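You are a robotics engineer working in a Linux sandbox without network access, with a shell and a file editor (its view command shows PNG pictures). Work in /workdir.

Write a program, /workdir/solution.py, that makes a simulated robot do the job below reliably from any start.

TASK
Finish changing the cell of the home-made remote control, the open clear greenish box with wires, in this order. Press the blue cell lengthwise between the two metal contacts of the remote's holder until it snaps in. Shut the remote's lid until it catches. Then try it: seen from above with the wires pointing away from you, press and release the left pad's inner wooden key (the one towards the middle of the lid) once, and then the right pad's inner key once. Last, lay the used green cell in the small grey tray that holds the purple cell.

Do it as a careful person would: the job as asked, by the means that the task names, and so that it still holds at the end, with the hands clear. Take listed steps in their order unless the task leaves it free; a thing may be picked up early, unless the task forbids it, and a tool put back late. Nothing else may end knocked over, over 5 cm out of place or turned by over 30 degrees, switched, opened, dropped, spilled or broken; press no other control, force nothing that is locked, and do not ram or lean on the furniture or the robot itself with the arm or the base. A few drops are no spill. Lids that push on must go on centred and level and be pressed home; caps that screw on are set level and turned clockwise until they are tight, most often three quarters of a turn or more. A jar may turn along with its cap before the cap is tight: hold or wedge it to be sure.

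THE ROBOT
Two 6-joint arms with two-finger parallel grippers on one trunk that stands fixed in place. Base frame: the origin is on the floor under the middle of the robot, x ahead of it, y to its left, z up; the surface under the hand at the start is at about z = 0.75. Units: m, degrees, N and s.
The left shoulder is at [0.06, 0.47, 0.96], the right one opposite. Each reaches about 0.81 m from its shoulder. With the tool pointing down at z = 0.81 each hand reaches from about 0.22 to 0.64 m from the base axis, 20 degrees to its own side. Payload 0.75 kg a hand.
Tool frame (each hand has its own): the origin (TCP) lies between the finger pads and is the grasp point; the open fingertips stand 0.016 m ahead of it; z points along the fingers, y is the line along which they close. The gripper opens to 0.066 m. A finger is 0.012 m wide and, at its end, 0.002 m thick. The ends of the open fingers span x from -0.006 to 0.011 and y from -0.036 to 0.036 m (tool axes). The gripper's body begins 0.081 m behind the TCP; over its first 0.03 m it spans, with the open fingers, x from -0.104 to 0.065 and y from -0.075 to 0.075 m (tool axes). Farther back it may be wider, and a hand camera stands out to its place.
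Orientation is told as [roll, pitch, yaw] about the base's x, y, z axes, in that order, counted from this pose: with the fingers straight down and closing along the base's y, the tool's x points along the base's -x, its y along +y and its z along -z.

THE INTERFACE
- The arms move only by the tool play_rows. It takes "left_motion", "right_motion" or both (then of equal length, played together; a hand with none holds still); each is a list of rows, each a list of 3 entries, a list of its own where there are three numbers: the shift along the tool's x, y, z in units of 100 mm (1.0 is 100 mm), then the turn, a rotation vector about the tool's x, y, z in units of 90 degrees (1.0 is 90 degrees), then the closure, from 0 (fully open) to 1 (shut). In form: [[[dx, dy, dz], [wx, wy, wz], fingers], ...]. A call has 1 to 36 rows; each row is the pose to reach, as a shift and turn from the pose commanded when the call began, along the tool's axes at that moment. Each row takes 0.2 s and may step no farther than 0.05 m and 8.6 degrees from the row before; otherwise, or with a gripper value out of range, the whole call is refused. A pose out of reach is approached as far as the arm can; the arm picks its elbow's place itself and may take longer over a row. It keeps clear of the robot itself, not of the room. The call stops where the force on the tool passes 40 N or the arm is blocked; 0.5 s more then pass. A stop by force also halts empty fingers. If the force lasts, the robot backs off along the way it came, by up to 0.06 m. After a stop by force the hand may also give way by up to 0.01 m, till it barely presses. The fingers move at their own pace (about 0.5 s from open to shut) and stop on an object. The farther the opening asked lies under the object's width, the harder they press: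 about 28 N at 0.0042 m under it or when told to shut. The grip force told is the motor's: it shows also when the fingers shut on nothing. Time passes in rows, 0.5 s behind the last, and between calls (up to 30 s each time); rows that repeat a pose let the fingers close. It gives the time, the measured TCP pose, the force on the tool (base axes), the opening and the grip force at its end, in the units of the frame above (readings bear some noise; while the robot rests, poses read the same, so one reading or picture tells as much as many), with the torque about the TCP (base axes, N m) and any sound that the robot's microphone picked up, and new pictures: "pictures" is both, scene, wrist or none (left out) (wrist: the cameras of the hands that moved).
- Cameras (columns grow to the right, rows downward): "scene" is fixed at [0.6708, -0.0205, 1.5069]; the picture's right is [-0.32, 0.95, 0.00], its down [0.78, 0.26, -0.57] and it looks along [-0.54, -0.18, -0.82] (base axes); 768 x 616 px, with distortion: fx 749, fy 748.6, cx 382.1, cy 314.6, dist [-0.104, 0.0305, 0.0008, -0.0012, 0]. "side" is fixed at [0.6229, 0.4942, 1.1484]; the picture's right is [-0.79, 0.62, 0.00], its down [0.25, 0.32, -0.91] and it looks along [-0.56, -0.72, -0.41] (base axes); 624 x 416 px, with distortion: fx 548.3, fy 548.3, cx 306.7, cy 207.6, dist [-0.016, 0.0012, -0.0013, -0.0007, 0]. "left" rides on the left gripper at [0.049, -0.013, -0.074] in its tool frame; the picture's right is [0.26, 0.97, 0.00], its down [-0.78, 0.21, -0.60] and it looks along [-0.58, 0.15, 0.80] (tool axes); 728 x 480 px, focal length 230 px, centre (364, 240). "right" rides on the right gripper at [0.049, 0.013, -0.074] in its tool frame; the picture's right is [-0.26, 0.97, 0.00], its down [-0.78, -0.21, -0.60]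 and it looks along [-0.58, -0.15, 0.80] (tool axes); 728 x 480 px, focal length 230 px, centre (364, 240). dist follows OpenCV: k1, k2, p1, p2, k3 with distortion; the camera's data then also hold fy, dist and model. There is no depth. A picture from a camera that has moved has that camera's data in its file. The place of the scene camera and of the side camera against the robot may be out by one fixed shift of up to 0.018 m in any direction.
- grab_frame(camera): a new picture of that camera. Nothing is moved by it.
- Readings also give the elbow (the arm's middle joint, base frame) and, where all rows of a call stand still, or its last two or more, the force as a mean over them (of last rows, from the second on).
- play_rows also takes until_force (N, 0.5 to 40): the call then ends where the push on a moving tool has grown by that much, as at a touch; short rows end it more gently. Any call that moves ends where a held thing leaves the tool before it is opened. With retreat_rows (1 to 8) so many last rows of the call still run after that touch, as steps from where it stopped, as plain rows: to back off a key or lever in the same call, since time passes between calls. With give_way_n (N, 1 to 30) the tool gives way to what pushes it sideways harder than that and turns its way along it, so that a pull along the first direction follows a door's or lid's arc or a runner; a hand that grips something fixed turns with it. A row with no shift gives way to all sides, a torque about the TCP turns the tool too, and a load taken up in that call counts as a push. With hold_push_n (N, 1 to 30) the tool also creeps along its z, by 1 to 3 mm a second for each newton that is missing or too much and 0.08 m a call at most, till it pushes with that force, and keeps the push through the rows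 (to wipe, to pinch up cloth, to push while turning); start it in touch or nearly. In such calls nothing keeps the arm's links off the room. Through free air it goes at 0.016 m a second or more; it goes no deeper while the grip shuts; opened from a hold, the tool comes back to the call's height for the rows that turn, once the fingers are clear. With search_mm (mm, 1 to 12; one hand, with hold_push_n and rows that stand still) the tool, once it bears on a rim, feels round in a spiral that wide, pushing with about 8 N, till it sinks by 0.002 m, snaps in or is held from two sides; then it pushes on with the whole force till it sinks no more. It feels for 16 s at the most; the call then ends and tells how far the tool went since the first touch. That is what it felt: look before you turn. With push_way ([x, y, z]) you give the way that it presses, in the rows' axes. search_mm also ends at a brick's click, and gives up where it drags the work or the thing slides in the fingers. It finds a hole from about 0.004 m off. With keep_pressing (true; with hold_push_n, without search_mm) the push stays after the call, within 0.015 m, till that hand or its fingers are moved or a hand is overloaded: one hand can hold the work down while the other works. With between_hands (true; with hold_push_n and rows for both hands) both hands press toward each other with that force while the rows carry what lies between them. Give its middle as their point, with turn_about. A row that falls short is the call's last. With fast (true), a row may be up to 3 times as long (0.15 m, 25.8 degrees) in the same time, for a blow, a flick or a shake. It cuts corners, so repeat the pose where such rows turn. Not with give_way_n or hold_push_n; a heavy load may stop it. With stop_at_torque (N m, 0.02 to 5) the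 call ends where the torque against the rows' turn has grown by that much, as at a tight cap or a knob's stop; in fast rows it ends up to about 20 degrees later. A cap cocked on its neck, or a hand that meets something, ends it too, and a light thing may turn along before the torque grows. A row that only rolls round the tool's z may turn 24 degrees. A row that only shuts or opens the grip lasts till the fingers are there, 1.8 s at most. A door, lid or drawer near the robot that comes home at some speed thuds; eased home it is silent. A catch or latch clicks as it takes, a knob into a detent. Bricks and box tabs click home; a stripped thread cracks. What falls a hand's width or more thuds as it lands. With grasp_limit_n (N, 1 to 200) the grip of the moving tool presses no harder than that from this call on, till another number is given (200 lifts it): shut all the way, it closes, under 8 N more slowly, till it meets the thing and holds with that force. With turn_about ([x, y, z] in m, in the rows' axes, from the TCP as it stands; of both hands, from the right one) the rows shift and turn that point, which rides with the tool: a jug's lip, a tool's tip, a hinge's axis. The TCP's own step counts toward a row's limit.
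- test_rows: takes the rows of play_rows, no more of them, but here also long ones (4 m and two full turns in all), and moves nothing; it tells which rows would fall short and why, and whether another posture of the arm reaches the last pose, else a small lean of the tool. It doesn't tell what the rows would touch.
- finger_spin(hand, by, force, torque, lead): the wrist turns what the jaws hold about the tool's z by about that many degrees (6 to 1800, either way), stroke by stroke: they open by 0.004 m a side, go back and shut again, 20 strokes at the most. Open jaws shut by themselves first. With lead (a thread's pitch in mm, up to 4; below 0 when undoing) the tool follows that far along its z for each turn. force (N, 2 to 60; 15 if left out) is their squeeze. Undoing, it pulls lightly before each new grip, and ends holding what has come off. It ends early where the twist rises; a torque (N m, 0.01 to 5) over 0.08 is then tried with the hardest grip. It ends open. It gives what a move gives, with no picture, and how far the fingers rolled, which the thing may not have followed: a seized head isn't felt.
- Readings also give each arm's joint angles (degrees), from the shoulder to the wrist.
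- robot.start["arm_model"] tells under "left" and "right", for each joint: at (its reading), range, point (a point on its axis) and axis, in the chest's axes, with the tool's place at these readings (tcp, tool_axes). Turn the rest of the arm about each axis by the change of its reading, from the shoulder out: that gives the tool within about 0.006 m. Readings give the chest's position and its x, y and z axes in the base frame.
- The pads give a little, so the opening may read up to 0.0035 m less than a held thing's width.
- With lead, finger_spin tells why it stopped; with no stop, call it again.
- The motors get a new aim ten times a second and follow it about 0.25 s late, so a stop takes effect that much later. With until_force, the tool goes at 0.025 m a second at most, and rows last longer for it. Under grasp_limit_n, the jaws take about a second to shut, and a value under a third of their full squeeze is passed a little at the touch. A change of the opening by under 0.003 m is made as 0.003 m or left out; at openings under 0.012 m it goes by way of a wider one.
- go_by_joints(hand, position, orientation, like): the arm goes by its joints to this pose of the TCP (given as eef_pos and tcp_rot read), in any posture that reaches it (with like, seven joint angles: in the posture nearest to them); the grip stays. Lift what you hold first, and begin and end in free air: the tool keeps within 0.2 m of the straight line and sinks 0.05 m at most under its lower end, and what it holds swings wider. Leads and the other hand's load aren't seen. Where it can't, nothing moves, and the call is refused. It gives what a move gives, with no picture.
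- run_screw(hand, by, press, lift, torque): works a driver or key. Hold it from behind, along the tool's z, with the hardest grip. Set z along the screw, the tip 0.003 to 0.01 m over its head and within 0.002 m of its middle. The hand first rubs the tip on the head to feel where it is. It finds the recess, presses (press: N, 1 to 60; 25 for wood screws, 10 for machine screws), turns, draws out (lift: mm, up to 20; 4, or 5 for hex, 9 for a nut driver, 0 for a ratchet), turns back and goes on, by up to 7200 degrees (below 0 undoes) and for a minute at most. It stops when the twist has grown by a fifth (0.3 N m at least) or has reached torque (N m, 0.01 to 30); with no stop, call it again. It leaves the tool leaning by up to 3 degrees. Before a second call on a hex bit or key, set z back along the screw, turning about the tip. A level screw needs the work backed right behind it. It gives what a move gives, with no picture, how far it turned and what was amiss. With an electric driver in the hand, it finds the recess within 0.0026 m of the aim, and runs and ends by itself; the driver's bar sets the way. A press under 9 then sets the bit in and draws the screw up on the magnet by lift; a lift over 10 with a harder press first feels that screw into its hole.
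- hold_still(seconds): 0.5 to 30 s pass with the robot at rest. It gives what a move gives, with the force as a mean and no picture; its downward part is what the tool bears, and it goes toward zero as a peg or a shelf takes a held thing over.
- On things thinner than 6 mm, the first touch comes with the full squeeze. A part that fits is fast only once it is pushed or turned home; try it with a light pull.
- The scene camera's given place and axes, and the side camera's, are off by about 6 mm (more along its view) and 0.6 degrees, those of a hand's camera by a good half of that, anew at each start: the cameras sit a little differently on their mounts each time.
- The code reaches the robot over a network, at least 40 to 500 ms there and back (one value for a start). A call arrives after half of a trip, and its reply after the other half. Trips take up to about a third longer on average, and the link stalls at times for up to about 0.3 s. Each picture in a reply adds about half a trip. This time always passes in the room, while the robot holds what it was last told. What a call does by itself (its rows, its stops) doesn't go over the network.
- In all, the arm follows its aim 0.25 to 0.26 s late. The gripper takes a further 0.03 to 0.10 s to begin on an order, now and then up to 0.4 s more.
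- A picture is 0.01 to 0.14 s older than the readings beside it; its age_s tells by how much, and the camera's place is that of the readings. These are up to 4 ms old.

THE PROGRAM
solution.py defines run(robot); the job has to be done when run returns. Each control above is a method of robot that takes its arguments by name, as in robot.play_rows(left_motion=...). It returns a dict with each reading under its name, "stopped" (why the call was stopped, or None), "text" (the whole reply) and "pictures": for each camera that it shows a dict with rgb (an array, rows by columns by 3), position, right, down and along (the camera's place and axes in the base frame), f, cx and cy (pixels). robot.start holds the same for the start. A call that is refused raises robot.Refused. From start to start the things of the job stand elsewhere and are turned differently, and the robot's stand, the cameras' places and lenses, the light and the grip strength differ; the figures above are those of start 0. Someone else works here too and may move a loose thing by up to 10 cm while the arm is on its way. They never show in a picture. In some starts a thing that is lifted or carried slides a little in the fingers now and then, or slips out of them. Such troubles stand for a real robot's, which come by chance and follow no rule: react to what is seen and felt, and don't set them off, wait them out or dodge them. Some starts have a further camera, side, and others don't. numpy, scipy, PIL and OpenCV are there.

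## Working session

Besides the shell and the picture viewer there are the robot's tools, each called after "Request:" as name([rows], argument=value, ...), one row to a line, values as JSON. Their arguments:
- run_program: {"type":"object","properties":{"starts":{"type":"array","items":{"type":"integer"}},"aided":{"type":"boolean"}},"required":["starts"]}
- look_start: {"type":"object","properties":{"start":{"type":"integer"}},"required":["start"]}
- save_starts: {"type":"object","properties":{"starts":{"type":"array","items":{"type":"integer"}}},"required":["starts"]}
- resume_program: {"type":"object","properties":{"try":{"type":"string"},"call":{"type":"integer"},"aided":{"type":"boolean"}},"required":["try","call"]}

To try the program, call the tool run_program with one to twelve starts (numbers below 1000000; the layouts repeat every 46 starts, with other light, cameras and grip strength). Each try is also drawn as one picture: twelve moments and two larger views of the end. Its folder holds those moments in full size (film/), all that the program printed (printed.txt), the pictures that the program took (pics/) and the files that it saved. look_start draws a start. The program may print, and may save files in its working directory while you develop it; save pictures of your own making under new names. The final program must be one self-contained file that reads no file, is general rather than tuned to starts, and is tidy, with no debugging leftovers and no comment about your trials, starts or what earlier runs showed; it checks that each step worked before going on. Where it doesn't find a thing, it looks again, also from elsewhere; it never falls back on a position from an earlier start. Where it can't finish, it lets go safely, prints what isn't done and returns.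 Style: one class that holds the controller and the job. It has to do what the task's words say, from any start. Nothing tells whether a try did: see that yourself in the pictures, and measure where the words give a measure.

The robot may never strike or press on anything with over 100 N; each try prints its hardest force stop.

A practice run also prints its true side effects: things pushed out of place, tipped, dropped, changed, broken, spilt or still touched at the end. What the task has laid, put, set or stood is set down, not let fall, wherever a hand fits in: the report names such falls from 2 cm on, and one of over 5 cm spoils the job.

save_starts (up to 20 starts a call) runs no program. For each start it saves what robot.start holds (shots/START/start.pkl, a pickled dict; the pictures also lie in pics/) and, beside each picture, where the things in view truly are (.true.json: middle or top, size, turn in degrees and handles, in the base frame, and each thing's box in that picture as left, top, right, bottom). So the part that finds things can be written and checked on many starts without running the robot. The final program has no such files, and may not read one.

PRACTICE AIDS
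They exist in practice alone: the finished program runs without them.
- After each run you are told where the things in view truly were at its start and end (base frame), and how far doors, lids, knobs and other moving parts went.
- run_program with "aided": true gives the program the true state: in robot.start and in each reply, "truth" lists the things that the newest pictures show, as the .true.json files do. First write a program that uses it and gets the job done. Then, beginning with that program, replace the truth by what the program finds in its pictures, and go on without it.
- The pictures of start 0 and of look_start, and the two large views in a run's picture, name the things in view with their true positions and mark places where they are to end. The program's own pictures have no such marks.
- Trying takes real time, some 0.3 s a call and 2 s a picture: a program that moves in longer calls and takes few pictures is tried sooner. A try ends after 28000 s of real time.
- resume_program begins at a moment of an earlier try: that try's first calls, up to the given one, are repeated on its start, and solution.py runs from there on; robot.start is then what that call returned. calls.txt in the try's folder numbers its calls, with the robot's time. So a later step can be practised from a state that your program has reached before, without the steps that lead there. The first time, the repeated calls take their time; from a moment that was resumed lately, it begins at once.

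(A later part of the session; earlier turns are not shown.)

```bash
cd /workdir; cat vis.py; cat arm.py
```

```text
import cv2
import numpy as np
from scipy.spatial.transform import Rotation

def rigid(shift=(0, 0, 0), turn=(0, 0, 0)):
    """A 4x4 pose from a shift and a rotation vector (radians)."""
    pose = np.eye(4)
    pose[:3, :3] = cv2.Rodrigues(np.array(turn, float))[0]
    pose[:3, 3] = shift
    return pose

def carry(pose, points):
    return np.asarray(points, float) @ pose[:3, :3].T + pose[:3, 3]

def rotvec(pose):
    return Rotation.from_matrix(pose[:3, :3]).as_rotvec()

inv = np.linalg.inv

def blur(image, sigma):
    return cv2.GaussianBlur(image, (0, 0), sigma)

class View:
    def __init__(self, shot):
        self.rgb = np.asarray(shot['rgb'])[..., :3].astype(np.float32)
        self.pose = rigid(shot['position'])
        self.pose[:3, :3] = Rotation.from_matrix(np.array([shot['right'], shot['down'], shot['along']]).T).as_matrix()
        self.focal = np.array([shot['f'], shot.get('fy') or shot['f']])
        self.centre = np.array([shot['cx'], shot['cy']]) - 0.5
        self.dist = shot.get('dist')
        self.free = np.ones(self.rgb.shape[:2], np.float32)

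    def bend(self, xy):
        if self.dist is None:
            return xy
        k1, k2, p1, p2, k3 = self.dist
        x, y = xy[..., 0], xy[..., 1]
        r2 = np.minimum(x * x + y * y, 1.5)
        radial = 1 + r2 * (k1 + r2 * (k2 + r2 * k3))
        return np.stack([x * radial + 2 * p1 * x * y + p2 * (r2 + 2 * x * x),
                         y * radial + p1 * (r2 + 2 * y * y) + 2 * p2 * x * y], -1)

    def pixels(self, points):
        """Pixels of points given in the camera's frame."""
        return self.bend(points[..., :2] / np.maximum(points[..., 2:], 0.005)) * self.focal + self.centre

    def rays(self, pixels):
        seen = (np.asarray(pixels, float) - self.centre) / self.focal
        xy = seen
        for _ in range(0 if self.dist is None else 5):
            xy = xy + seen - self.bend(xy)
        return np.concatenate([xy, np.ones_like(xy[..., :1])], -1)

def features(rgb):
    total = rgb.sum(-1) + 60
    return np.stack([0.5 * np.log(total), 4 * (rgb[..., 0] - rgb[..., 1]) / total,
                     2 * (rgb[..., 0] + rgb[..., 1] - 2 * rgb[..., 2]) / total], -1).astype(np.float32)

class Model:
    """Coloured faces and wires, drawn in order of height (mm in, m inside)."""
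    def __init__(self, boxes, wires, outline):
        parts = []
        for x0, x1, y0, y1, z0, z1, top, side in boxes:
            ring = [(x0, y0), (x1, y0), (x1, y1), (x0, y1)]
            parts.append((z1, z1, [(x, y, z1) for x, y in ring], 0, top))
            for a, b in zip(ring, ring[1:] + ring[:1]) if side else ():
                parts.append((z0 + 0.01*z1, (z0 + z1) / 2, [(*a, z0), (*b, z0), (*b, z1), (*a, z1)], 0, side))
        for width, colour, points in wires:
            points = np.array(points, float).reshape(-1, 3)
            for _ in range(2):
                a, b = points[:-1], points[1:]
                points = np.vstack([points[:1], np.stack([.75 * a + .25 * b, .25 * a + .75 * b], 1).reshape(-1, 3)[1:-1], points[-1:]])
                z = (a[2] + b[2]) / 2
                parts.append((z + width / 2, z, [a, b, b, a], width, colour))
        parts.sort(key=lambda part: part[0])
        self.height = np.array([part[1] for part in parts]) / 1000
        self.corners = np.array([part[2] for part in parts], float) / 1000
        self.width = np.array([part[3] for part in parts]) / 1000
        self.colour = [tuple(map(float, part[4])) for part in parts]
        x0, x1, y0, y1, z1 = outline
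        self.hull = np.array([(x, y, z) for x in (x0, x1) for y in (y0, y1) for z in (0, z1)]) / 1000

    def draw(self, view, place, origin, size, scale, fine=3):
        """Colours, heights and mask of the model at place (camera frame) in a window of the picture."""
        def window(points):
            return ((view.pixels(points) - origin + 0.5 / scale) * scale * fine - 0.5)
        corners = carry(place, self.corners)
        along = corners[:, 1] - corners[:, 0]
        across = np.cross(along, corners[:, 0])
        across *= (self.width / 2 / (np.linalg.norm(across, axis=1) + 1e-12))[:, None]
        along *= (self.width / 8 / (np.linalg.norm(along, axis=1) + 1e-12))[:, None]
        corners += across[:, None] * np.array([1, 1, -1, -1])[:, None] + along[:, None] * np.array([-1, 1, 1, -1])[:, None]
        quads = np.rint(np.clip(window(corners), -2e4, 2e4) * 16).astype(np.int32)
        canvas = np.empty((size[1] * fine, size[0] * fine, 4), np.float32)
        canvas[:] = (*TABLE, 0)
        for quad, colour, height in zip(quads, self.colour, self.height):
            cv2.fillConvexPoly(canvas, quad, (*colour, height), 8, 4)
        canvas = cv2.resize(canvas, tuple(size), interpolation=cv2.INTER_AREA)
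        mask = np.zeros(canvas.shape[:2], np.float32)
        cv2.fillConvexPoly(mask, cv2.convexHull(np.rint(np.clip(window(carry(place, self.hull)), -2e4, 2e4) / fine).astype(np.int32)), 1)
        return canvas[..., :3], canvas[..., 3], mask

TABLE = (58, 58, 56)

def band(image, mask, sigma):
    m = mask[..., None]
    return sum(sign * blur(image * m, s) / (blur(mask, s)[..., None] + 1e-3) for sign, s in ((1, sigma), (-1, 4 * sigma)))

def cut(view, model, place, grain, margin=6):
    """The window of the picture round the model, resampled to about grain metres a pixel."""
    hull = carry(place, model.hull)
    scale = min(1.0, hull[:, 2].mean() / view.focal[0] / grain)
    pixels = view.pixels(hull)
    low = np.maximum(pixels.min(0) - margin / scale, 0).round()
    high = np.minimum(pixels.max(0) + margin / scale, view.rgb.shape[1::-1])
    size = ((high - low) * scale).astype(int)
    if scale <= 0 or size.min() < 12:
        return None
    warp = np.array([[1 / scale, 0, low[0]], [0, 1 / scale, low[1]]])
    rgb = view.rgb if scale > 0.9 else blur(view.rgb, 0.45 / scale)
    rgb, free = (cv2.warpAffine(a, warp, tuple(size), flags=cv2.INTER_LINEAR | cv2.WARP_INVERSE_MAP) for a in (rgb, view.free))
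    return low, size, scale, features(rgb), (free > 0.99).astype(np.float32)

def align(view, model, place, grains=(0.002, 0.001, 0.0005), prior=None, steps=6):
    """Refines the model's place in the camera's frame; gives it with the correlation reached."""
    score = 0.0
    for grain in grains:
        win = cut(view, model, place, grain)
        if win is None:
            return place, 0.0
        low, size, scale, real, free = win
        rays = view.rays(np.stack(np.meshgrid(np.arange(size[0]), np.arange(size[1])), -1) / scale + low)
        for _ in range(steps):
            rgb, height, mask = model.draw(view, place, low, size, scale)
            mask *= free
            use = mask > 0
            if use.sum() < 100:
                return place, 0.0
            made = band(features(blur(rgb, 0.6)), mask, 0.9)
            seen = band(real, mask, 0.9)
            gain = np.sqrt((seen[use] ** 2).sum(0) / ((made[use] ** 2).sum(0) + 1e-9)).clip(0.4, 1.5)
            made *= gain
            both = (made + seen) / 2
            gx, gy = (np.gradient(made, axis=a)[use] for a in (1, 0))
            ray = rays[use]
            depth = (cv2.dilate(height, np.ones((3, 3)))[use] + place[:3, 2] @ place[:3, 3]) / (ray @ place[:3, 2])
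            slope = np.stack([gx, gy, -gx * ray[:, :1] - gy * ray[:, 1:2]], -1) * (view.focal[0] * scale / depth)[:, None, None]
            slope = slope @ place[:3, :3]
            points = carry(inv(place), ray * depth[:, None])
            jac = np.concatenate([slope, np.cross(points[:, None], slope)], -1)
            error = (made - seen)[use]
            miss = (error ** 2).sum(1)
            weight = 1 / (1 + miss / (4 * np.median(miss) + 1e-9))
            weight *= cv2.erode(mask, np.ones((3, 3)))[use]
            wj = (jac * weight[:, None, None]).reshape(-1, 6)
            noise = 12 * miss.mean()
            H = wj.T @ jac.reshape(-1, 6) / noise
            g = wj.T @ error.ravel() / noise
            if prior is not None:
                offset = inv(place) @ prior[0]
                stiff = 1 / np.asarray(prior[1]) ** 2
                H, g = H + np.diag(stiff), g + stiff * np.r_[offset[:3, 3], rotvec(offset)]
            step = 1.3 * np.linalg.solve(H + 1e-3 * np.eye(6), g)
            place = place @ rigid(step[:3], step[3:])
            score = float((made[use] * seen[use]).sum() / np.sqrt((made[use] ** 2).sum() * (seen[use] ** 2).sum() + 1e-12))
            if np.abs(step * [1, 1, 1, .04, .04, .04]).max() < grain / 25:
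                break
    return place, score

FINGER_HULLS = ([(0, 0, 15.3), (10, 0, 15.3), (10, 2, 15.3), (0, 2, 15.3), (-25, 6, -53), (22, 5, -30), (19, 20, -26), (-14, 20, -26)],
                [(x, y, z) for y in (5, 25.5) for x, z in ((22, -33), (28, -42), (31, -50), (30, -58), (26, -72), (-25, -55), (-25, -72))])

def mask_fingers(view, mount, opening):
    for side in (1, -1):
        for hull in FINGER_HULLS:
            points = (np.array(hull) / 1000 + [0, opening / 2, 0]) * [1, side, 1]
            outline = cv2.convexHull(np.rint(view.pixels(carry(mount, points))).astype(np.int32))
            cv2.fillConvexPoly(view.free, outline, 0)
            cv2.polylines(view.free, [outline], True, 0, 7)
import pickle
from types import SimpleNamespace
DOWN = np.diag([-1.0, 1.0, -1.0])
WRIST_TO_TOOL = np.array([[0, 0, 1.0], [0, 1, 0], [-1, 0, 0]])
HANDS = ('left', 'right')

def tool_pose(position, angles):
    pose = rigid(position)
    pose[:3, :3] = Rotation.from_euler('xyz', angles, degrees=True).as_matrix() @ DOWN
    return pose

def unit(v):
    return np.asarray(v, float) / (np.linalg.norm(v) + 1e-12)

def joints_of(arm, pose):
    """Waist, shoulder, elbow and three wrist angles for a tool pose."""
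    x, y, z = pose[:3, 3] - arm.hand * pose[:3, 2] - arm.shoulder
    bend = np.arccos(np.clip((x * x + y * y + z * z - arm.upper ** 2 - arm.fore ** 2) / (2 * arm.upper * arm.fore), -1, 1))
    waist = np.arctan2(y, x)
    pitch = np.arctan2(-z, np.hypot(x, y)) - np.arctan2(arm.fore * np.sin(bend), arm.upper + arm.fore * np.cos(bend))
    w = (rigid(turn=(0, 0, waist)) @ rigid(turn=(0, pitch + bend, 0)))[:3, :3].T @ pose[:3, :3] @ WRIST_TO_TOOL.T
    return np.array([waist, pitch, bend, np.arctan2(w[1, 0], -w[2, 0]), np.arccos(w[0, 0]), np.arctan2(w[0, 1], w[0, 2])])

def pose_of(arm, q):
    pose = rigid(arm.shoulder, (0, 0, q[0])) @ rigid(turn=(0, q[1], 0)) @ rigid((arm.upper, 0, 0), (0, q[2], 0))
    pose = pose @ rigid((arm.fore, 0, 0), (q[3], 0, 0)) @ rigid(turn=(0, q[4], 0)) @ rigid((arm.hand, 0, 0), (q[5], 0, 0))
    pose[:3, :3] = pose[:3, :3] @ WRIST_TO_TOOL
    return pose

def stretch(arm, pose):
    return np.linalg.norm(pose[:3, 3] - arm.hand * pose[:3, 2] - arm.shoulder) / (arm.upper + arm.fore)

def turned(pose, turn, about=None):
    """The pose turned by a rotation vector (base axes) about a point, its own origin if none is given."""
    about = pose[:3, 3] if about is None else np.asarray(about)
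    return rigid(about, turn) @ rigid(-about) @ pose

def leaned(arm, pose, most=0.982, about=None):
    """The pose, leaned towards the shoulder as far as the arm's length asks."""
    for _ in range(120):
        if stretch(arm, pose) <= most:
            break
        wrist = pose[:3, 3] - arm.hand * pose[:3, 2]
        pose = turned(pose, 0.008 * unit(np.cross(pose[:3, 2], wrist - arm.shoulder)), about)
    return pose

class Ctl:
    def __init__(self, robot):
        self.robot = robot
        self.arms = {}
        self.log = []
        start = robot.start
        for name in HANDS:
            model = start['arm_model'][name]
            points = np.array(model['point'] + [model['tcp']]) + start['chest position']
            shoulder, elbow, wrist, tcp = points[[1, 3, 5, 7]]
            self.arms[name] = SimpleNamespace(
                name=name, shoulder=shoulder, upper=np.linalg.norm(elbow - shoulder), fore=np.linalg.norm(wrist - elbow),
                hand=np.linalg.norm(tcp - wrist), closure=0.0, aim=None,
                lag=np.radians([[-0.15, 0.4, 0.4, -0.3, -0.2, -0.1], [0.15, 2.8, 0.6, 0.3, 0.2, 0.1]]))
        self.read(start)
        for arm in self.arms.values():
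            arm.aim = arm.at

    def read(self, reply):
        for arm in self.arms.values():
            arm.at = tool_pose(reply[arm.name + '_eef_pos'], reply[arm.name + '_tcp_rot'])
            arm.opening = reply[arm.name + '_opening']
        self.reply = reply
        return reply

    def sync(self, arm):
        angles = Rotation.from_matrix(arm.at[:3, :3] @ DOWN).as_euler('xyz', degrees=True)
        arm.aim = arm.at
        self.read(self.robot.go_by_joints(hand=arm.name, position=arm.at[:3, 3].tolist(), orientation=angles.tolist()))

    def play(self, arm, aims, closure=None, **options):
        if closure is not None:
            arm.closure = float(closure)
        aims = list(aims)
        while aims:
            rows, last, back = [], arm.aim, inv(arm.aim)
            while aims and len(rows) < 36 and np.linalg.norm(rotvec(back @ last)) < 2.8:
                step = inv(last) @ aims[0]
                share = max(np.linalg.norm(step[:3, 3]) / 0.045, np.linalg.norm(rotvec(step)) / 0.14)
                last = aims.pop(0) if share <= 1 else last @ rigid(step[:3, 3] / np.ceil(share), rotvec(step) / np.ceil(share))
                row = back @ last
                rows.append([(row[:3, 3] * 10).tolist(), (rotvec(row) * 2 / np.pi).tolist(), arm.closure])
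            reply = self.read(self.robot.play_rows(**{arm.name + '_motion': rows}, pictures='none', **options))
            arm.aim = last
            if reply['stopped']:
                print('STOPPED', reply['text'])
                arm.aim = arm.at
                break
        return reply

    def line(self, arm, start, goal, pace):
        """Poses along the straight way, with the wrist's roll kept inside its range."""
        roll = joints_of(arm, start)[5], joints_of(arm, goal)[5]
        count = int(max(np.linalg.norm(goal[:3, 3] - start[:3, 3]) / pace, abs(roll[1] - roll[0]) / 0.11,
                        np.linalg.norm(rotvec(inv(start) @ goal)) / 0.11)) + 1
        most = max(0.982, stretch(arm, start), stretch(arm, goal)) + 1e-6
        poses = []
        for share in np.arange(1, count + 1) / count:
            pose = rigid(start[:3, 3] + share * (goal[:3, 3] - start[:3, 3]))
            along = unit(start[:3, 2] + share * (goal[:3, 2] - start[:3, 2]))
            across = unit(np.cross(along, [-1, 0, 0]))
            pose[:3, :3] = np.array([np.cross(across, along), across, along]).T
            pose = leaned(arm, pose, most)
            poses.append(pose @ rigid(turn=(0, 0, roll[0] + share * (roll[1] - roll[0]) - joints_of(arm, pose)[5])))
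        return poses

    def move(self, arm, *goals, pace=0.03, closure=None, rest=1, learn=True, **options):
        """Takes the tool through the goals, each joint led by the lag it shows in its direction of travel."""
        poses = [arm.at]
        for goal in goals:
            poses += self.line(arm, poses[-1], goal, pace)
        first = q = joints_of(arm, arm.at)
        lag = q - joints_of(arm, arm.aim)
        run = np.zeros(6)
        aims = []
        for pose in poses[1:]:
            ahead = joints_of(arm, pose)
            step = ahead - q
            wanted = np.where(step > 0, *arm.lag)
            wanted = np.where(np.abs(step) > 6e-4, wanted, lag)
            if abs(wanted[1] - lag[1]) > 0.015:
                aims.append(pose_of(arm, q - wanted))
            run = np.where(run * step > 0, run + step, step)
            q, lag = ahead, wanted
            aims.append(pose_of(arm, q - lag))
        reply = self.play(arm, aims + aims[-1:] * rest, closure, **options)
        if learn and not reply['stopped']:
            seen = joints_of(arm, arm.at) - joints_of(arm, arm.aim)
            for j in np.nonzero(np.abs(run) > 0.01)[0]:
                way = int(run[j] < 0)
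                arm.lag[way, j] += 0.5 * np.clip(seen[j] - arm.lag[way, j], -0.02, 0.02)
        if self.verbose:
            print('move', arm.name, reply['t'], 'err', ((arm.at[:3, 3] - goal[:3, 3]) * 1e3).round(1), np.degrees(rotvec(arm.at @ inv(goal))).round(1),
              'str %.3f' % stretch(arm, goal), 'lag', np.degrees(joints_of(arm, arm.at) - joints_of(arm, arm.aim)).round(1), np.sign(run).astype(int))
        return reply
    verbose = True

    def shot(self, camera, tag=''):
        reply = self.robot.grab_frame(camera=camera)
        shot = reply['pictures'][camera]
        self.log.append(dict(tag=tag, cam=camera, shot=shot, truth=reply.get('truth'), reply={k: v for k, v in self.reply.items() if k not in ('pictures', 'arm_model', 'truth')}))
        return shot

    def save(self):
        pickle.dump(self.log, open('log.pkl', 'wb'))
```

```bash
cd /workdir; cat m0.py t1.py views.py geo.py sheet.py red.py e3.py
```

```text
COL=dict(FLOOR=(145,155,144),WALL=(89,98,81),RIM=(150,158,135),SW=(53,52,53),SWS=(35,33,30),BTN=(215,70,65),WOOD=(185,168,125),WOODS=(60,55,40),FOIL=(185,183,185),FOILS=(70,68,65),
 RED=(185,85,80),TEAL=(45,85,92),PURPLE=(70,50,120),DARK=(42,52,52),HINGE=(175,190,160))
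BOX=[[-50,48.5,-37.5,33.2,0,0.5,'WALL',None],[-47.5,46,-35,30.5,0,1.5,'FLOOR',None],
[-50,-47.7,-37,33,2,14,'RIM','WALL'],[46.2,48.5,-37,33,2,14,'RIM','WALL'],[-49.5,48,-37.5,-35.2,2,14,'RIM','WALL'],[-49.5,48,30.9,33.2,2,14,'RIM','WALL'],
[-41.3,-28.6,-10.3,-4.4,2,11.5,'SW','SWS'],[-21.3,-15.8,-4.2,8.7,2,11.5,'SW','SWS'],[-47.3,-41.8,3,15.8,2,11.5,'SW','SWS'],[-35.5,-23,16.5,22.3,2,11.5,'SW','SWS'],
[25.5,38.2,-10.3,-4.6,2,11.5,'SW','SWS'],[19.7,25.3,2.5,15,2,11.5,'SW','SWS'],[40.8,46.3,-3.5,9,2,11.5,'SW','SWS'],[31.5,44,17,22.5,2,11.5,'SW','SWS'],
[-31,31,-14.5,-12.4,2,11.5,'WOOD','WOODS'],[-31,31,-31.7,-29.7,2,11.5,'WOOD','WOODS'],[-33,-31.5,-29,-14,2,11.5,'WOOD','WOODS'],
[-31.7,-25.5,-30,-14.3,2,13,'FOIL','FOILS'],[25.5,31.8,-30,-14.3,2,13,'FOIL','FOILS'],
[-30,-15,-39,-37.5,0,14.2,'HINGE',None],[-10.3,-6.3,-40,-37.5,0,14.2,'HINGE',None],[1,5,-40,-37.5,0,14.2,'HINGE',None],[13,27.5,-39,-37.5,0,14.2,'HINGE',None],
[-41,-30,3,14,0,4,'DARK',None],[29,41,2,16,0,4,'DARK',None],[-2,7,33.3,35.3,0,13,'HINGE',None]]
for (x,y),(a,b) in zip([(34.25,-7),(43.6,5.7),(22.5,6.4),(35.5,20.1),(-32.5,-7.3),(-18.6,5.2),(-44.9,7),(-31.8,19.5)],[(1.1,1.55),(1.55,1.1),(1.55,1.1),(1.1,1.55)]+[(1.1,1.55),(1.55,1.1),(1.55,1.1),(1.1,1.55)]):
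    BOX.append([x-a,x+a,y-b,y+b,0,12.7,'BTN',None])
WIRE=[[2.8,'TEAL',[-33,-25,6,-38,-28.5,8,-45,-26,10,-45.5,-19,12,-35,-13.5,13,-21,-9.5,13,-16,0,13,-12,6,13,5,9.5,12,21,10,13]],
[2.2,'RED',[-29,3.7,8,-22,-6,9,-5,-10,11,8,-7,11,20,-4.6,11,26.5,-8,11]],
[4.4,'DARK',[-1,33,9,-1,20,8,-8,12,7,-30,11.3,7]],[1.3,'RED',[-1.3,33,11,-1.3,20,10,-8,12.5,9,-25,12.3,9]],[1.1,'PURPLE',[-2.7,33,11,-2.7,21,10,-8.5,14,9,-23,13.5,9]],
[4.4,'DARK',[3.5,33,9,2.5,17,8,9,12,8,22,11.5,11.7,35,9.5,11.7]],[1.3,'RED',[2.7,33,11,1.7,17,10,8.5,11.3,10,22,11,13.5,35,8.8,13.5]],[1.1,'PURPLE',[1.4,33,11,0.4,17,10,8,10.3,10]],[1.2,'PURPLE',[20,9.7,13.5,35,7.5,13.5]],
[2.0,'RED',[-35,21,13,-34.8,10,14,-35,2,14,-38,-3.5,12]],[1.3,'RED',[-32,17,11,-32,8,12,-38,9,11]],
[2.0,'RED',[32.5,-6,13,37,0,14,36.7,10,14,34,16,14]],[1.8,'RED',[33,16,11,28,19.5,10,18,18,8,10,16.3,6]],[1.3,'RED',[12,12,10,19,15,11,21.5,24,11,27,30,9]],
[1.2,'PURPLE',[10,18,5,17,20.7,6,31,21,8]],[2.4,'PURPLE',[-39,20,6,-45,23,8,-45,30,11,-38,31,10,-34,25,6]],[1.0,'DARK',[10,8,4,22,-3,4,33,1,4]],[1.5,'RED',[37,15,10,41,9,11,38,3,11]]]
from vis import *
import m0,pickle,time
from red import load
from sheet import sheet
def build(COL,BOX,WIRE):
    return Model([b[:6]+[COL[b[6]],COL.get(b[7])] for b in BOX],[(w[0],COL[w[1]],w[2]) for w in WIRE],(-51,49.5,-40,35,14))
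def fingermask(v):
    pass
def pair(v,M,T,k=3):
    low,size,scale,real,free=cut(v,M,T,0.0002)
    rgb,h,m=M.draw(v,T,low,size,scale); l=low.astype(int)
    im=np.hstack([v.rgb[l[1]:l[1]+size[1],l[0]:l[0]+size[0]],blur(rgb,0.6)])[...,::-1].clip(0,255).astype(np.uint8)
    return cv2.resize(im,None,fx=900/im.shape[1],fy=900/im.shape[1],interpolation=cv2.INTER_CUBIC)
if __name__=='__main__':
    np.set_printoptions(precision=2,suppress=True)
    M=build(m0.COL,m0.BOX,m0.WIRE); P,out=pickle.load(open('ba.pkl','rb')); ims=[]
    W=rigid([0.376,-0.056,0.75],[0,0,np.radians(-70.7)])
    for f,T in out.items():
        v=View(load(f)); 
        if '003_' in f[:9]: cv2.fillPoly(v.free,[np.array([[367,185],[560,230],[728,480],[0,480],[180,270]])],0)
        t=time.time(); T2,s=align(v,M,T); E=v.pose@T2@inv(W)
        print(f[5:8],f[-13:-10],round(s,3),round(time.time()-t,2),np.degrees(rotvec(E)),((E@W)[:3,3]-W[:3,3])*1e3)
        if f[-13:-10] in('012','046'): ims.append(pair(v,M,T2))
    sheet(ims,'v/a.png',1)
from vis import *
import pickle,glob,m0,geo
from t1 import build,pair
from sheet import sheet
from red import load
exec(open('arm.py').read())
np.set_printoptions(precision=2,suppress=True,linewidth=160)
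XX={('12','left'):[2.46,2.15,-0.17],('12','right'):[0.31,-2.47,1.37],('17','left'):[1.46,-2.29,-2.1],('17','right'):[-0.39,1.94,0.54],('19','left'):[-3.51,-0.73,4.03],('19','right'):[-1.24,1.87,-2.53]}
M=build(m0.COL,m0.BOX,m0.WIRE); out=[]; dbg=[]
for r in sorted(glob.glob('runs/005_*')):
    s=r.split('start')[1]; rc=[t for t in geo.truth(s) if t['name']=='remote control'][0]
    W=rigid([*rc['centre'][:2],0.75],[0,0,np.radians(rc['yaw'])])
    for e in pickle.load(open(r+'/log.pkl','rb')):
        if e['tag']!='rc': continue
        h=e['cam']; v=View(e['shot']); tool=tool_pose(e['reply'][h+'_eef_pos'],e['reply'][h+'_tcp_rot'])
        mount=inv(v.pose)@tool@rigid((np.array(XX[s,h])+[1,0,-2.5])/1e3)
        mask_fingers(v,mount,e['reply'][h+'_opening'])
        if len(dbg)<2: dbg.append((v.rgb[...,::-1]*(0.6+0.4*v.free[...,None])+np.array([0,0,40])*(1-v.free[...,None])).astype(np.uint8))
        T0=inv(v.pose)@W
        T,sc=max((align(v,M,T0@rigid([dx,dy,0]),grains=(0.004,0.002,0.001,0.0005),prior=(T0,[.02]*3+[.08]*3)) for dx,dy in ((0,0),(.008,0),(-.008,0),(0,.008),(0,-.008))),key=lambda t:t[1])
        # true tool against read tool
        tt=W@inv(T)@mount; rad=unit((tool[:3,3]-[0.06,0.47 if h=='left' else -0.47,0])*[1,1,0]); B=np.array([rad,np.cross([0,0,1],rad),[0,0,1]])
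        print(s,h,round(sc,2),B@(tt[:3,3]-tool[:3,3])*1e3,B@np.degrees(rotvec(tt@inv(tool))))
        if sc>0.5: out.append((v,T,r,tool,mount))
pickle.dump(out,open('views.pkl','wb')); sheet(dbg,'v/a.png',2)
import json,pickle,numpy as np,cv2
def truth(s,c='scene'):
    return json.load(open(f'shots/{s}/pics/000_{c}.true.json'))['things']
def start(s): return pickle.load(open(f'shots/{s}/start.pkl','rb'))
def proj(p,P):
    P=np.atleast_2d(np.asarray(P,float)); d=P-p['position']
    z=d@p['along']; x=d@p['right']/z; y=d@p['down']/z
    if 'dist' in p and p['dist'] is not None:
        k1,k2,p1,p2,k3=p['dist']; r2=x*x+y*y; f=1+k1*r2+k2*r2*r2+k3*r2**3
        x,y=x*f+2*p1*x*y+p2*(r2+2*x*x), y*f+p1*(r2+2*y*y)+2*p2*x*y
    return np.stack([p['cx']+p['f']*x,p['cy']+p.get('fy',p['f'])*y],-1)
import sys,cv2,numpy as np,glob
def sheet(files,out,cols=3,crop=None,scale=1.0):
    ims=[]
    for f in files:
        im=cv2.imread(f) if isinstance(f,str) else f
        if crop: im=im[crop[1]:crop[3],crop[0]:crop[2]]
        im=cv2.resize(im,None,fx=scale,fy=scale,interpolation=cv2.INTER_CUBIC if scale>1 else cv2.INTER_AREA)
        if isinstance(f,str): cv2.putText(im,f.split('/')[-1][:-4],(3,14),0,0.5,(0,255,255),1)
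        ims.append(im)
    h=max(i.shape[0] for i in ims); w=max(i.shape[1] for i in ims)
    ims=[cv2.copyMakeBorder(i,0,h-i.shape[0],0,w-i.shape[1],0) for i in ims]
    while len(ims)%cols: ims.append(ims[0]*0)
    cv2.imwrite(out,np.vstack([np.hstack(ims[i:i+cols]) for i in range(0,len(ims),cols)]))
import pickle,glob,json,cv2,numpy as np
def load(f):
    p={k:(np.array(v) if isinstance(v,list) else v) for k,v in json.load(open(f[:-4]+'.json')).items()}
    p['rgb']=cv2.imread(f)[:,:,::-1].copy(); return p
if __name__=='__main__':
    p=load('runs/003_start0/pics/012_right.png'); im=p['rgb']
    for n,(u,v) in dict(btn=(240+741/4,356/4),wire=(240+500/4,302/4),floor=(240+400/4,220/4),rail=(240+400/4,125/4),teal=(240+450/4,455/4),sw=(240+680/4,255/4),rim=(240+150/4,420/4),wall=(240+600/4,550/4),foil=(240+600/4,130/4),table=(240+50/4,450/4)).items(): print(n,im[int(v),int(u)])
def run(robot):
    np.set_printoptions(suppress=True,linewidth=200)
    c=Ctl(robot); L,R=c.arms['left'],c.arms['right']
    rc=[t for t in robot.start['truth'] if t['name']=='remote control'][0]
    for a,s in ((L,1),(R,-1)):
        c.sync(a)
        c.move(a,tool_pose([0.45,0.3*s,1.05],[0,-55,0]))
        for g in (0,0.3,0.55,0.8,1.0):
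            c.play(a,[a.aim]*4,g); c.shot(a.name,'finger')
        c.move(a,tool_pose([0.33,0.36*s,1.0],[0,0,0]),closure=0)
    c.shot('scene','clear')
    W=rigid([*rc['centre'][:2],0.75],[0,0,np.radians(rc['yaw'])])
    a=min((L,R),key=lambda a:np.linalg.norm(a.shoulder-W[:3,3]))
    for yaw in (0,90,180,270):
        T0=tool_pose(carry(W,[0,0.005,0.14]),[0,0,rc['yaw']+yaw])
        if abs(joints_of(a,T0)[5])>2.85: continue
        c.move(a,leaned(a,T0),closure=0); c.shot(a.name,'rc')
        for z,back,tilt in ((0.11,0.02,(0,0)),(0.065,0.02,(0,0)),(0.075,0.01,(-18,0)),(0.11,0.0,(0,22)),(0.11,0.02,(0,-22))):
            if yaw in(90,270) and z<0.1: back=0.0
            T=tool_pose(carry(W,[0,0.01,z]),[0,0,rc['yaw']+yaw]); T=T@rigid([-back,0,0])
            T=turned(T,W[:3,:3]@np.radians([*tilt,0]))
            c.move(a,leaned(a,T),closure=0.6); c.shot(a.name,'rc')
        c.move(a,leaned(a,T0))
    c.save()
```

```bash
cd /workdir; python views.py; cat fing2.py
```

```text
12 right 0.71 [ 1.04 -5.51 -1.42] [-1.77  3.98 -1.15]
12 right 0.66 [ 0.45 -6.23 -1.42] [-1.4   4.1  -0.98]
12 right 0.57 [-0.21 -6.73 -2.45] [-0.64  4.91 -0.87]
12 right 0.47 [-0.42 -7.25 -1.31] [-0.59  5.18 -0.62]
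12 right 0.75 [ 0.53 -0.86 -4.61] [-0.32  5.01  0.26]
12 right 0.61 [  1.26 -11.16   4.17] [-0.28  2.1  -2.21]
12 right 0.81 [ 3.97 -5.87 -2.13] [-1.2   4.57 -1.28]
12 right 0.77 [ 2.94 -4.27 -2.74] [-2.14  4.39 -1.22]
12 right 0.73 [ 1.19 -6.23 -2.53] [-0.64  4.48 -0.97]
12 right 0.81 [ 0.18 -5.01 -1.39] [-1.84  3.83 -0.66]
12 right 0.79 [ 0.4  -3.79 -4.06] [1.64 4.03 0.33]
12 right 0.7 [ 4.65 -4.23 -0.06] [-3.98  3.62 -1.99]
12 right 0.77 [-2.08 -5.52 -2.37] [-0.67  2.01 -1.02]
12 right 0.76 [-1.82 -3.83 -1.86] [-1.37  2.25 -1.01]
12 right 0.68 [-1.49 -3.14 -2.5 ] [-1.8   2.56 -0.87]
12 right 0.69 [-1.29 -3.84 -0.36] [-1.34  3.23 -0.52]
12 right 0.58 [-2.11 -0.21 -3.66] [0.84 2.84 0.13]
12 right 0.76 [ 0.86 -3.46 -0.11] [-3.4   2.06 -1.37]
12 right 0.69 [-0.62 -3.75 -0.46] [-1.73  3.25 -1.  ]
12 right 0.67 [-1.78 -3.66 -0.81] [-1.88  3.26 -0.9 ]
12 right 0.46 [-2.51 -4.41 -1.23] [-1.35  3.14 -0.3 ]
12 right 0.4 [-2.32 -4.4   0.93] [-1.64  3.38 -0.33]
12 right 0.55 [-3.5   0.29 -3.04] [-0.14  2.93 -0.05]
12 right 0.68 [ 0.19 -3.27  1.88] [-3.86  2.42 -1.24]
17 left 0.72 [-5.27 -1.02  0.93] [-2.93 -3.6   0.96]
17 left 0.7 [-1.96  0.48  1.84] [-3.36 -2.44  1.34]
17 left 0.64 [-0.92  0.67  1.29] [-3.4  -2.76  1.56]
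17 left 0.62 [-0.84  4.11  3.97] [-3.1  -3.2   2.47]
17 left 0.74 [-3.4  -0.02  4.39] [-2.68 -4.15  1.19]
17 left 0.58 [-5.1   1.57 -1.62] [-3.34 -2.27  1.5 ]
17 left 0.8 [-0.99  3.13  1.93] [-4.79 -1.51  1.38]
17 left 0.78 [-0.89  2.14  1.13] [-4.4  -1.55  1.73]
17 left 0.74 [0.31 1.03 1.14] [-3.91 -1.    2.04]
17 left 0.82 [0.46 4.54 4.22] [-3.25 -1.85  2.66]
17 left 0.74 [0.63 3.76 3.98] [-4.86 -1.94  1.59]
17 left 0.76 [-5.57  1.36 -1.99] [-3.51 -1.91  1.77]
17 left 0.73 [-1.06  1.26  2.36] [-4.06 -1.68  1.24]
17 left 0.68 [-1.08  0.45  2.51] [-3.86 -1.9   1.68]
17 left 0.58 [-0.8   0.17  1.78] [-4.11 -2.41  2.06]
17 left 0.52 [-0.37  4.26  4.64] [-3.48 -2.32  2.65]
17 left 0.59 [-0.11  3.37  5.63] [-4.45 -2.57  1.5 ]
17 left 0.73 [-5.21 -1.3  -1.78] [-2.39 -1.78  1.76]
17 left 0.67 [-3.52 -0.18  2.69] [-3.41 -2.78  1.23]
17 left 0.65 [-2.73 -0.11  2.73] [-3.43 -2.85  1.29]
17 left 0.49 [-0.21  0.95  1.97] [-4.08 -2.1   1.86]
17 left 0.42 [0.24 4.76 5.07] [-3.4  -2.19  2.51]
17 left 0.59 [-1.46  1.23  5.4 ] [-3.48 -3.03  1.54]
17 left 0.59 [-4.86  1.07 -1.06] [-3.68 -2.24  1.5 ]
19 right 0.71 [-6.16  6.8   2.62] [ 3.15 -4.35  2.54]
19 right 0.67 [-4.14  6.99  3.76] [ 3.07 -4.38  2.63]
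19 right 0.59 [-2.    7.57  2.66] [ 2.25 -4.61  2.13]
19 right 0.51 [-3.5   6.97  1.41] [ 1.59 -2.8   2.25]
19 right 0.72 [-6.82  7.61 -1.24] [ 4.15 -3.23  3.02]
19 right 0.61 [-0.47  3.8   9.01] [ 0.68 -3.85  0.95]
19 right 0.82 [-5.24  8.54  3.3 ] [ 1.71 -2.53  2.79]
19 right 0.78 [-4.95  6.13  2.59] [ 2.78 -3.27  2.21]
19 right 0.73 [-2.05  6.57  2.82] [ 1.57 -2.23  2.35]
19 right 0.82 [-4.72  5.54  1.54] [ 1.36 -1.37  1.87]
19 right 0.78 [-3.39  8.62  0.02] [2.93 0.   3.09]
19 right 0.75 [-5.12  2.08  4.62] [ 1.05 -5.29  1.  ]
19 right 0.78 [-1.28  5.31  4.22] [ 1.78 -1.78  2.74]
19 right 0.76 [-1.51  5.05  3.74] [ 1.54 -2.07  2.4 ]
19 right 0.7 [-0.52  3.75  3.12] [ 1.65 -1.8   2.22]
19 right 0.65 [-3.29  4.36  2.45] [ 0.25 -1.19  1.79]
19 right 0.63 [-3.09  6.34  0.62] [ 2.6  -0.83  3.09]
19 right 0.78 [-0.72 -0.86  6.1 ] [ 0.67 -3.75  1.29]
19 right 0.68 [-3.1   5.17  4.89] [ 2.68 -3.7   2.8 ]
19 right 0.66 [-1.66  4.29  4.78] [ 2.84 -3.56  2.74]
19 right 0.46 [0.21 5.67 4.04] [ 1.9  -3.2   2.62]
19 right 0.42 [-1.94  4.92  2.9 ] [ 1.4  -1.77  2.2 ]
19 right 0.57 [-2.18  6.35  0.61] [ 3.78 -1.55  3.26]
19 right 0.65 [-0.64  0.5   7.72] [ 1.02 -4.99  1.25]
from vis import *
import pickle,glob,geo
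from scipy.optimize import least_squares
from scipy.ndimage import map_coordinates
from sheet import sheet
exec(open('arm.py').read())
np.set_printoptions(precision=2,suppress=True,linewidth=160)
S=[]
for r in sorted(glob.glob('runs/005_*')):
    L=pickle.load(open(r+'/log.pkl','rb'))
    for h in HANDS:
        f=[e for e in L if e['tag']=='finger' and e['cam']==h]
        V=[View(e['shot']) for e in f]
        M=inv(V[0].pose)@tool_pose(f[0]['reply'][h+'_eef_pos'],f[0]['reply'][h+'_tcp_rot'])
        S.append([h,V,M,[0.066*(1-g) for g in (0,.3,.55,.8,1)]])
for s in range(40):
    st=geo.start(s)
    for h in HANDS:
        v=View(st['pictures'][h]); S.append([h,[v],inv(v.pose)@tool_pose(st[h+'_eef_pos'],st[h+'_tcp_rot']),[0.066]])
# edges: (x,y out from the nominal inner face,z) pairs
E=np.array([[[1,1,14],[-20,1,-55]],[[10.5,3,14],[15,22,-25]],[[10.5,1,15],[1,1,15]]],float)
def samples(E,h,o):
    out=[]
    for sg in (1,-1):
        near=(sg>0)==(h=='right')
        for k,(t0,t1,n) in enumerate([(0.04,0.85,16),(0.03,0.55,12),(0.25,0.75,3)]):
            if k!=1 and o<(0.028 if near else 0.01): continue
            if k==2 and near and o<0.06: continue
            if k==1 and near and o<0.04: t1=0.4
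            for t in np.linspace(t0,t1,n): out.append((k,sg,t))
    return np.array(out)
def pts(E,sm,o):
    k=sm[:,0].astype(int); A=E[k,0]/1e3; B=E[k,1]/1e3
    f=lambda P:np.c_[P[:,0],sm[:,1]*(P[:,1]+o/2),P[:,2]]
    return f(A+(B-A)*sm[:,2:]),f(A+(B-A)*(sm[:,2:]+0.02))
def geom(E,M,v,sm,o):
    P,Q=pts(E,sm,o); u=v.pixels(carry(M,P)); d=v.pixels(carry(M,Q))-u; d/=np.linalg.norm(d,axis=1)[:,None]
    n=np.c_[-d[:,1],d[:,0]]*(sm[:,1]*np.where(sm[:,0]==1,-1,1))[:,None]
    return u,n
def search(g,u,n,R):
    t=np.arange(-R,R+.01,.5); P=u[:,None]+n[:,None]*t[:,None]
    I=map_coordinates(g,[P[...,1],P[...,0]],order=1,mode='nearest'); D=np.gradient(I,axis=1)
    i=D[:,1:-1].argmax(1)+1; r=np.arange(len(u)); a,b,c=D[r,i-1],D[r,i],D[r,i+1]
    return u+n*(t[i]+0.25*(a-c)/(a-2*b+c-1e-9))[:,None],b
G=[[blur(v.rgb.mean(2),0.8) for v in s[1]] for s in S]
X=np.zeros((len(S),6))
def mount(i,x): return S[i][2]@rigid(x[:3]*1e-3,x[3:]*1e-3*10)
def obs(i,R):
    O=[]
    for v,g,o in zip(S[i][1],G[i],S[i][3]):
        sm=samples(E,S[i][0],o); u,n=geom(E,mount(i,X[i]),v,sm,o); q,w=search(g,u,n,R); O.append((sm,q,w))
    return O
def res(i,E,x,O):
    r=[x/[3,3,3,.6,.6,.6]]
    for v,o,(sm,q,w) in zip(S[i][1],S[i][3],O):
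        u,n=geom(E,mount(i,x),v,sm,o); r.append(((u-q)*n).sum(1)/0.7*(w>1.5))
    return np.concatenate(r)
for R in (30,20,10,5,3):
    O=[obs(i,R) for i in range(6)]
    def f(z):
        e=z[:18].reshape(3,2,3)
        return np.concatenate([res(i,e,z[18+6*i:24+6*i],O[i]) for i in range(6)]+[(e-E).ravel()/5,[(e[0,1,2]+55)*9,(e[1,1,2]+25)*9,*(e[0,0]-e[2,1])*5,(e[1,0,0]-e[2,0,0])*5,(e[1,0,2]-e[2,0,2])*5,(e[2,0,2]-e[2,1,2])*3,(e[2,0,1]-e[2,1,1])*5]])
    s=least_squares(f,np.r_[E.ravel(),X[:6].ravel()],loss='cauchy' if R<25 else 'soft_l1'); E=s.x[:18].reshape(3,2,3); X[:6]=s.x[18:].reshape(6,6)
    print(R,np.median(np.abs(s.fun))*.7)
print(E); print(X[:6])
good=[]
for i in range(6,len(S)):
    for R in (24,12,6,3):
        O=obs(i,R); s=least_squares(lambda x:res(i,E,x,O),X[i],loss='cauchy' if R<20 else 'soft_l1'); X[i]=s.x
    if np.mean((np.abs(s.fun[6:])<1)&(O[0][2]>1.5))>0.7: good.append(i)
for h in HANDS:
    k=[i for i in good if S[i][0]==h]; print(h,len(k),X[k].mean(0),X[k].std(0),np.abs(X[k]).max(0))
ims=[]
for j in (0,2,3,4):
    v=S[1][1][j]; o=S[1][3][j]; u,n=geom(E,mount(1,X[1]),v,samples(E,'right',o),o)
    im=cv2.resize(v.rgb[...,::-1].astype(np.uint8),None,fx=2,fy=2,interpolation=cv2.INTER_CUBIC)
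    for p,m in zip(u,n): cv2.line(im,tuple((p*2+.5).round().astype(int)),tuple((p*2+m*6+.5).round().astype(int)),(0,0,255))
    ims.append(im[300:700,400:1100])
sheet(ims,'v/a.png',2)
```

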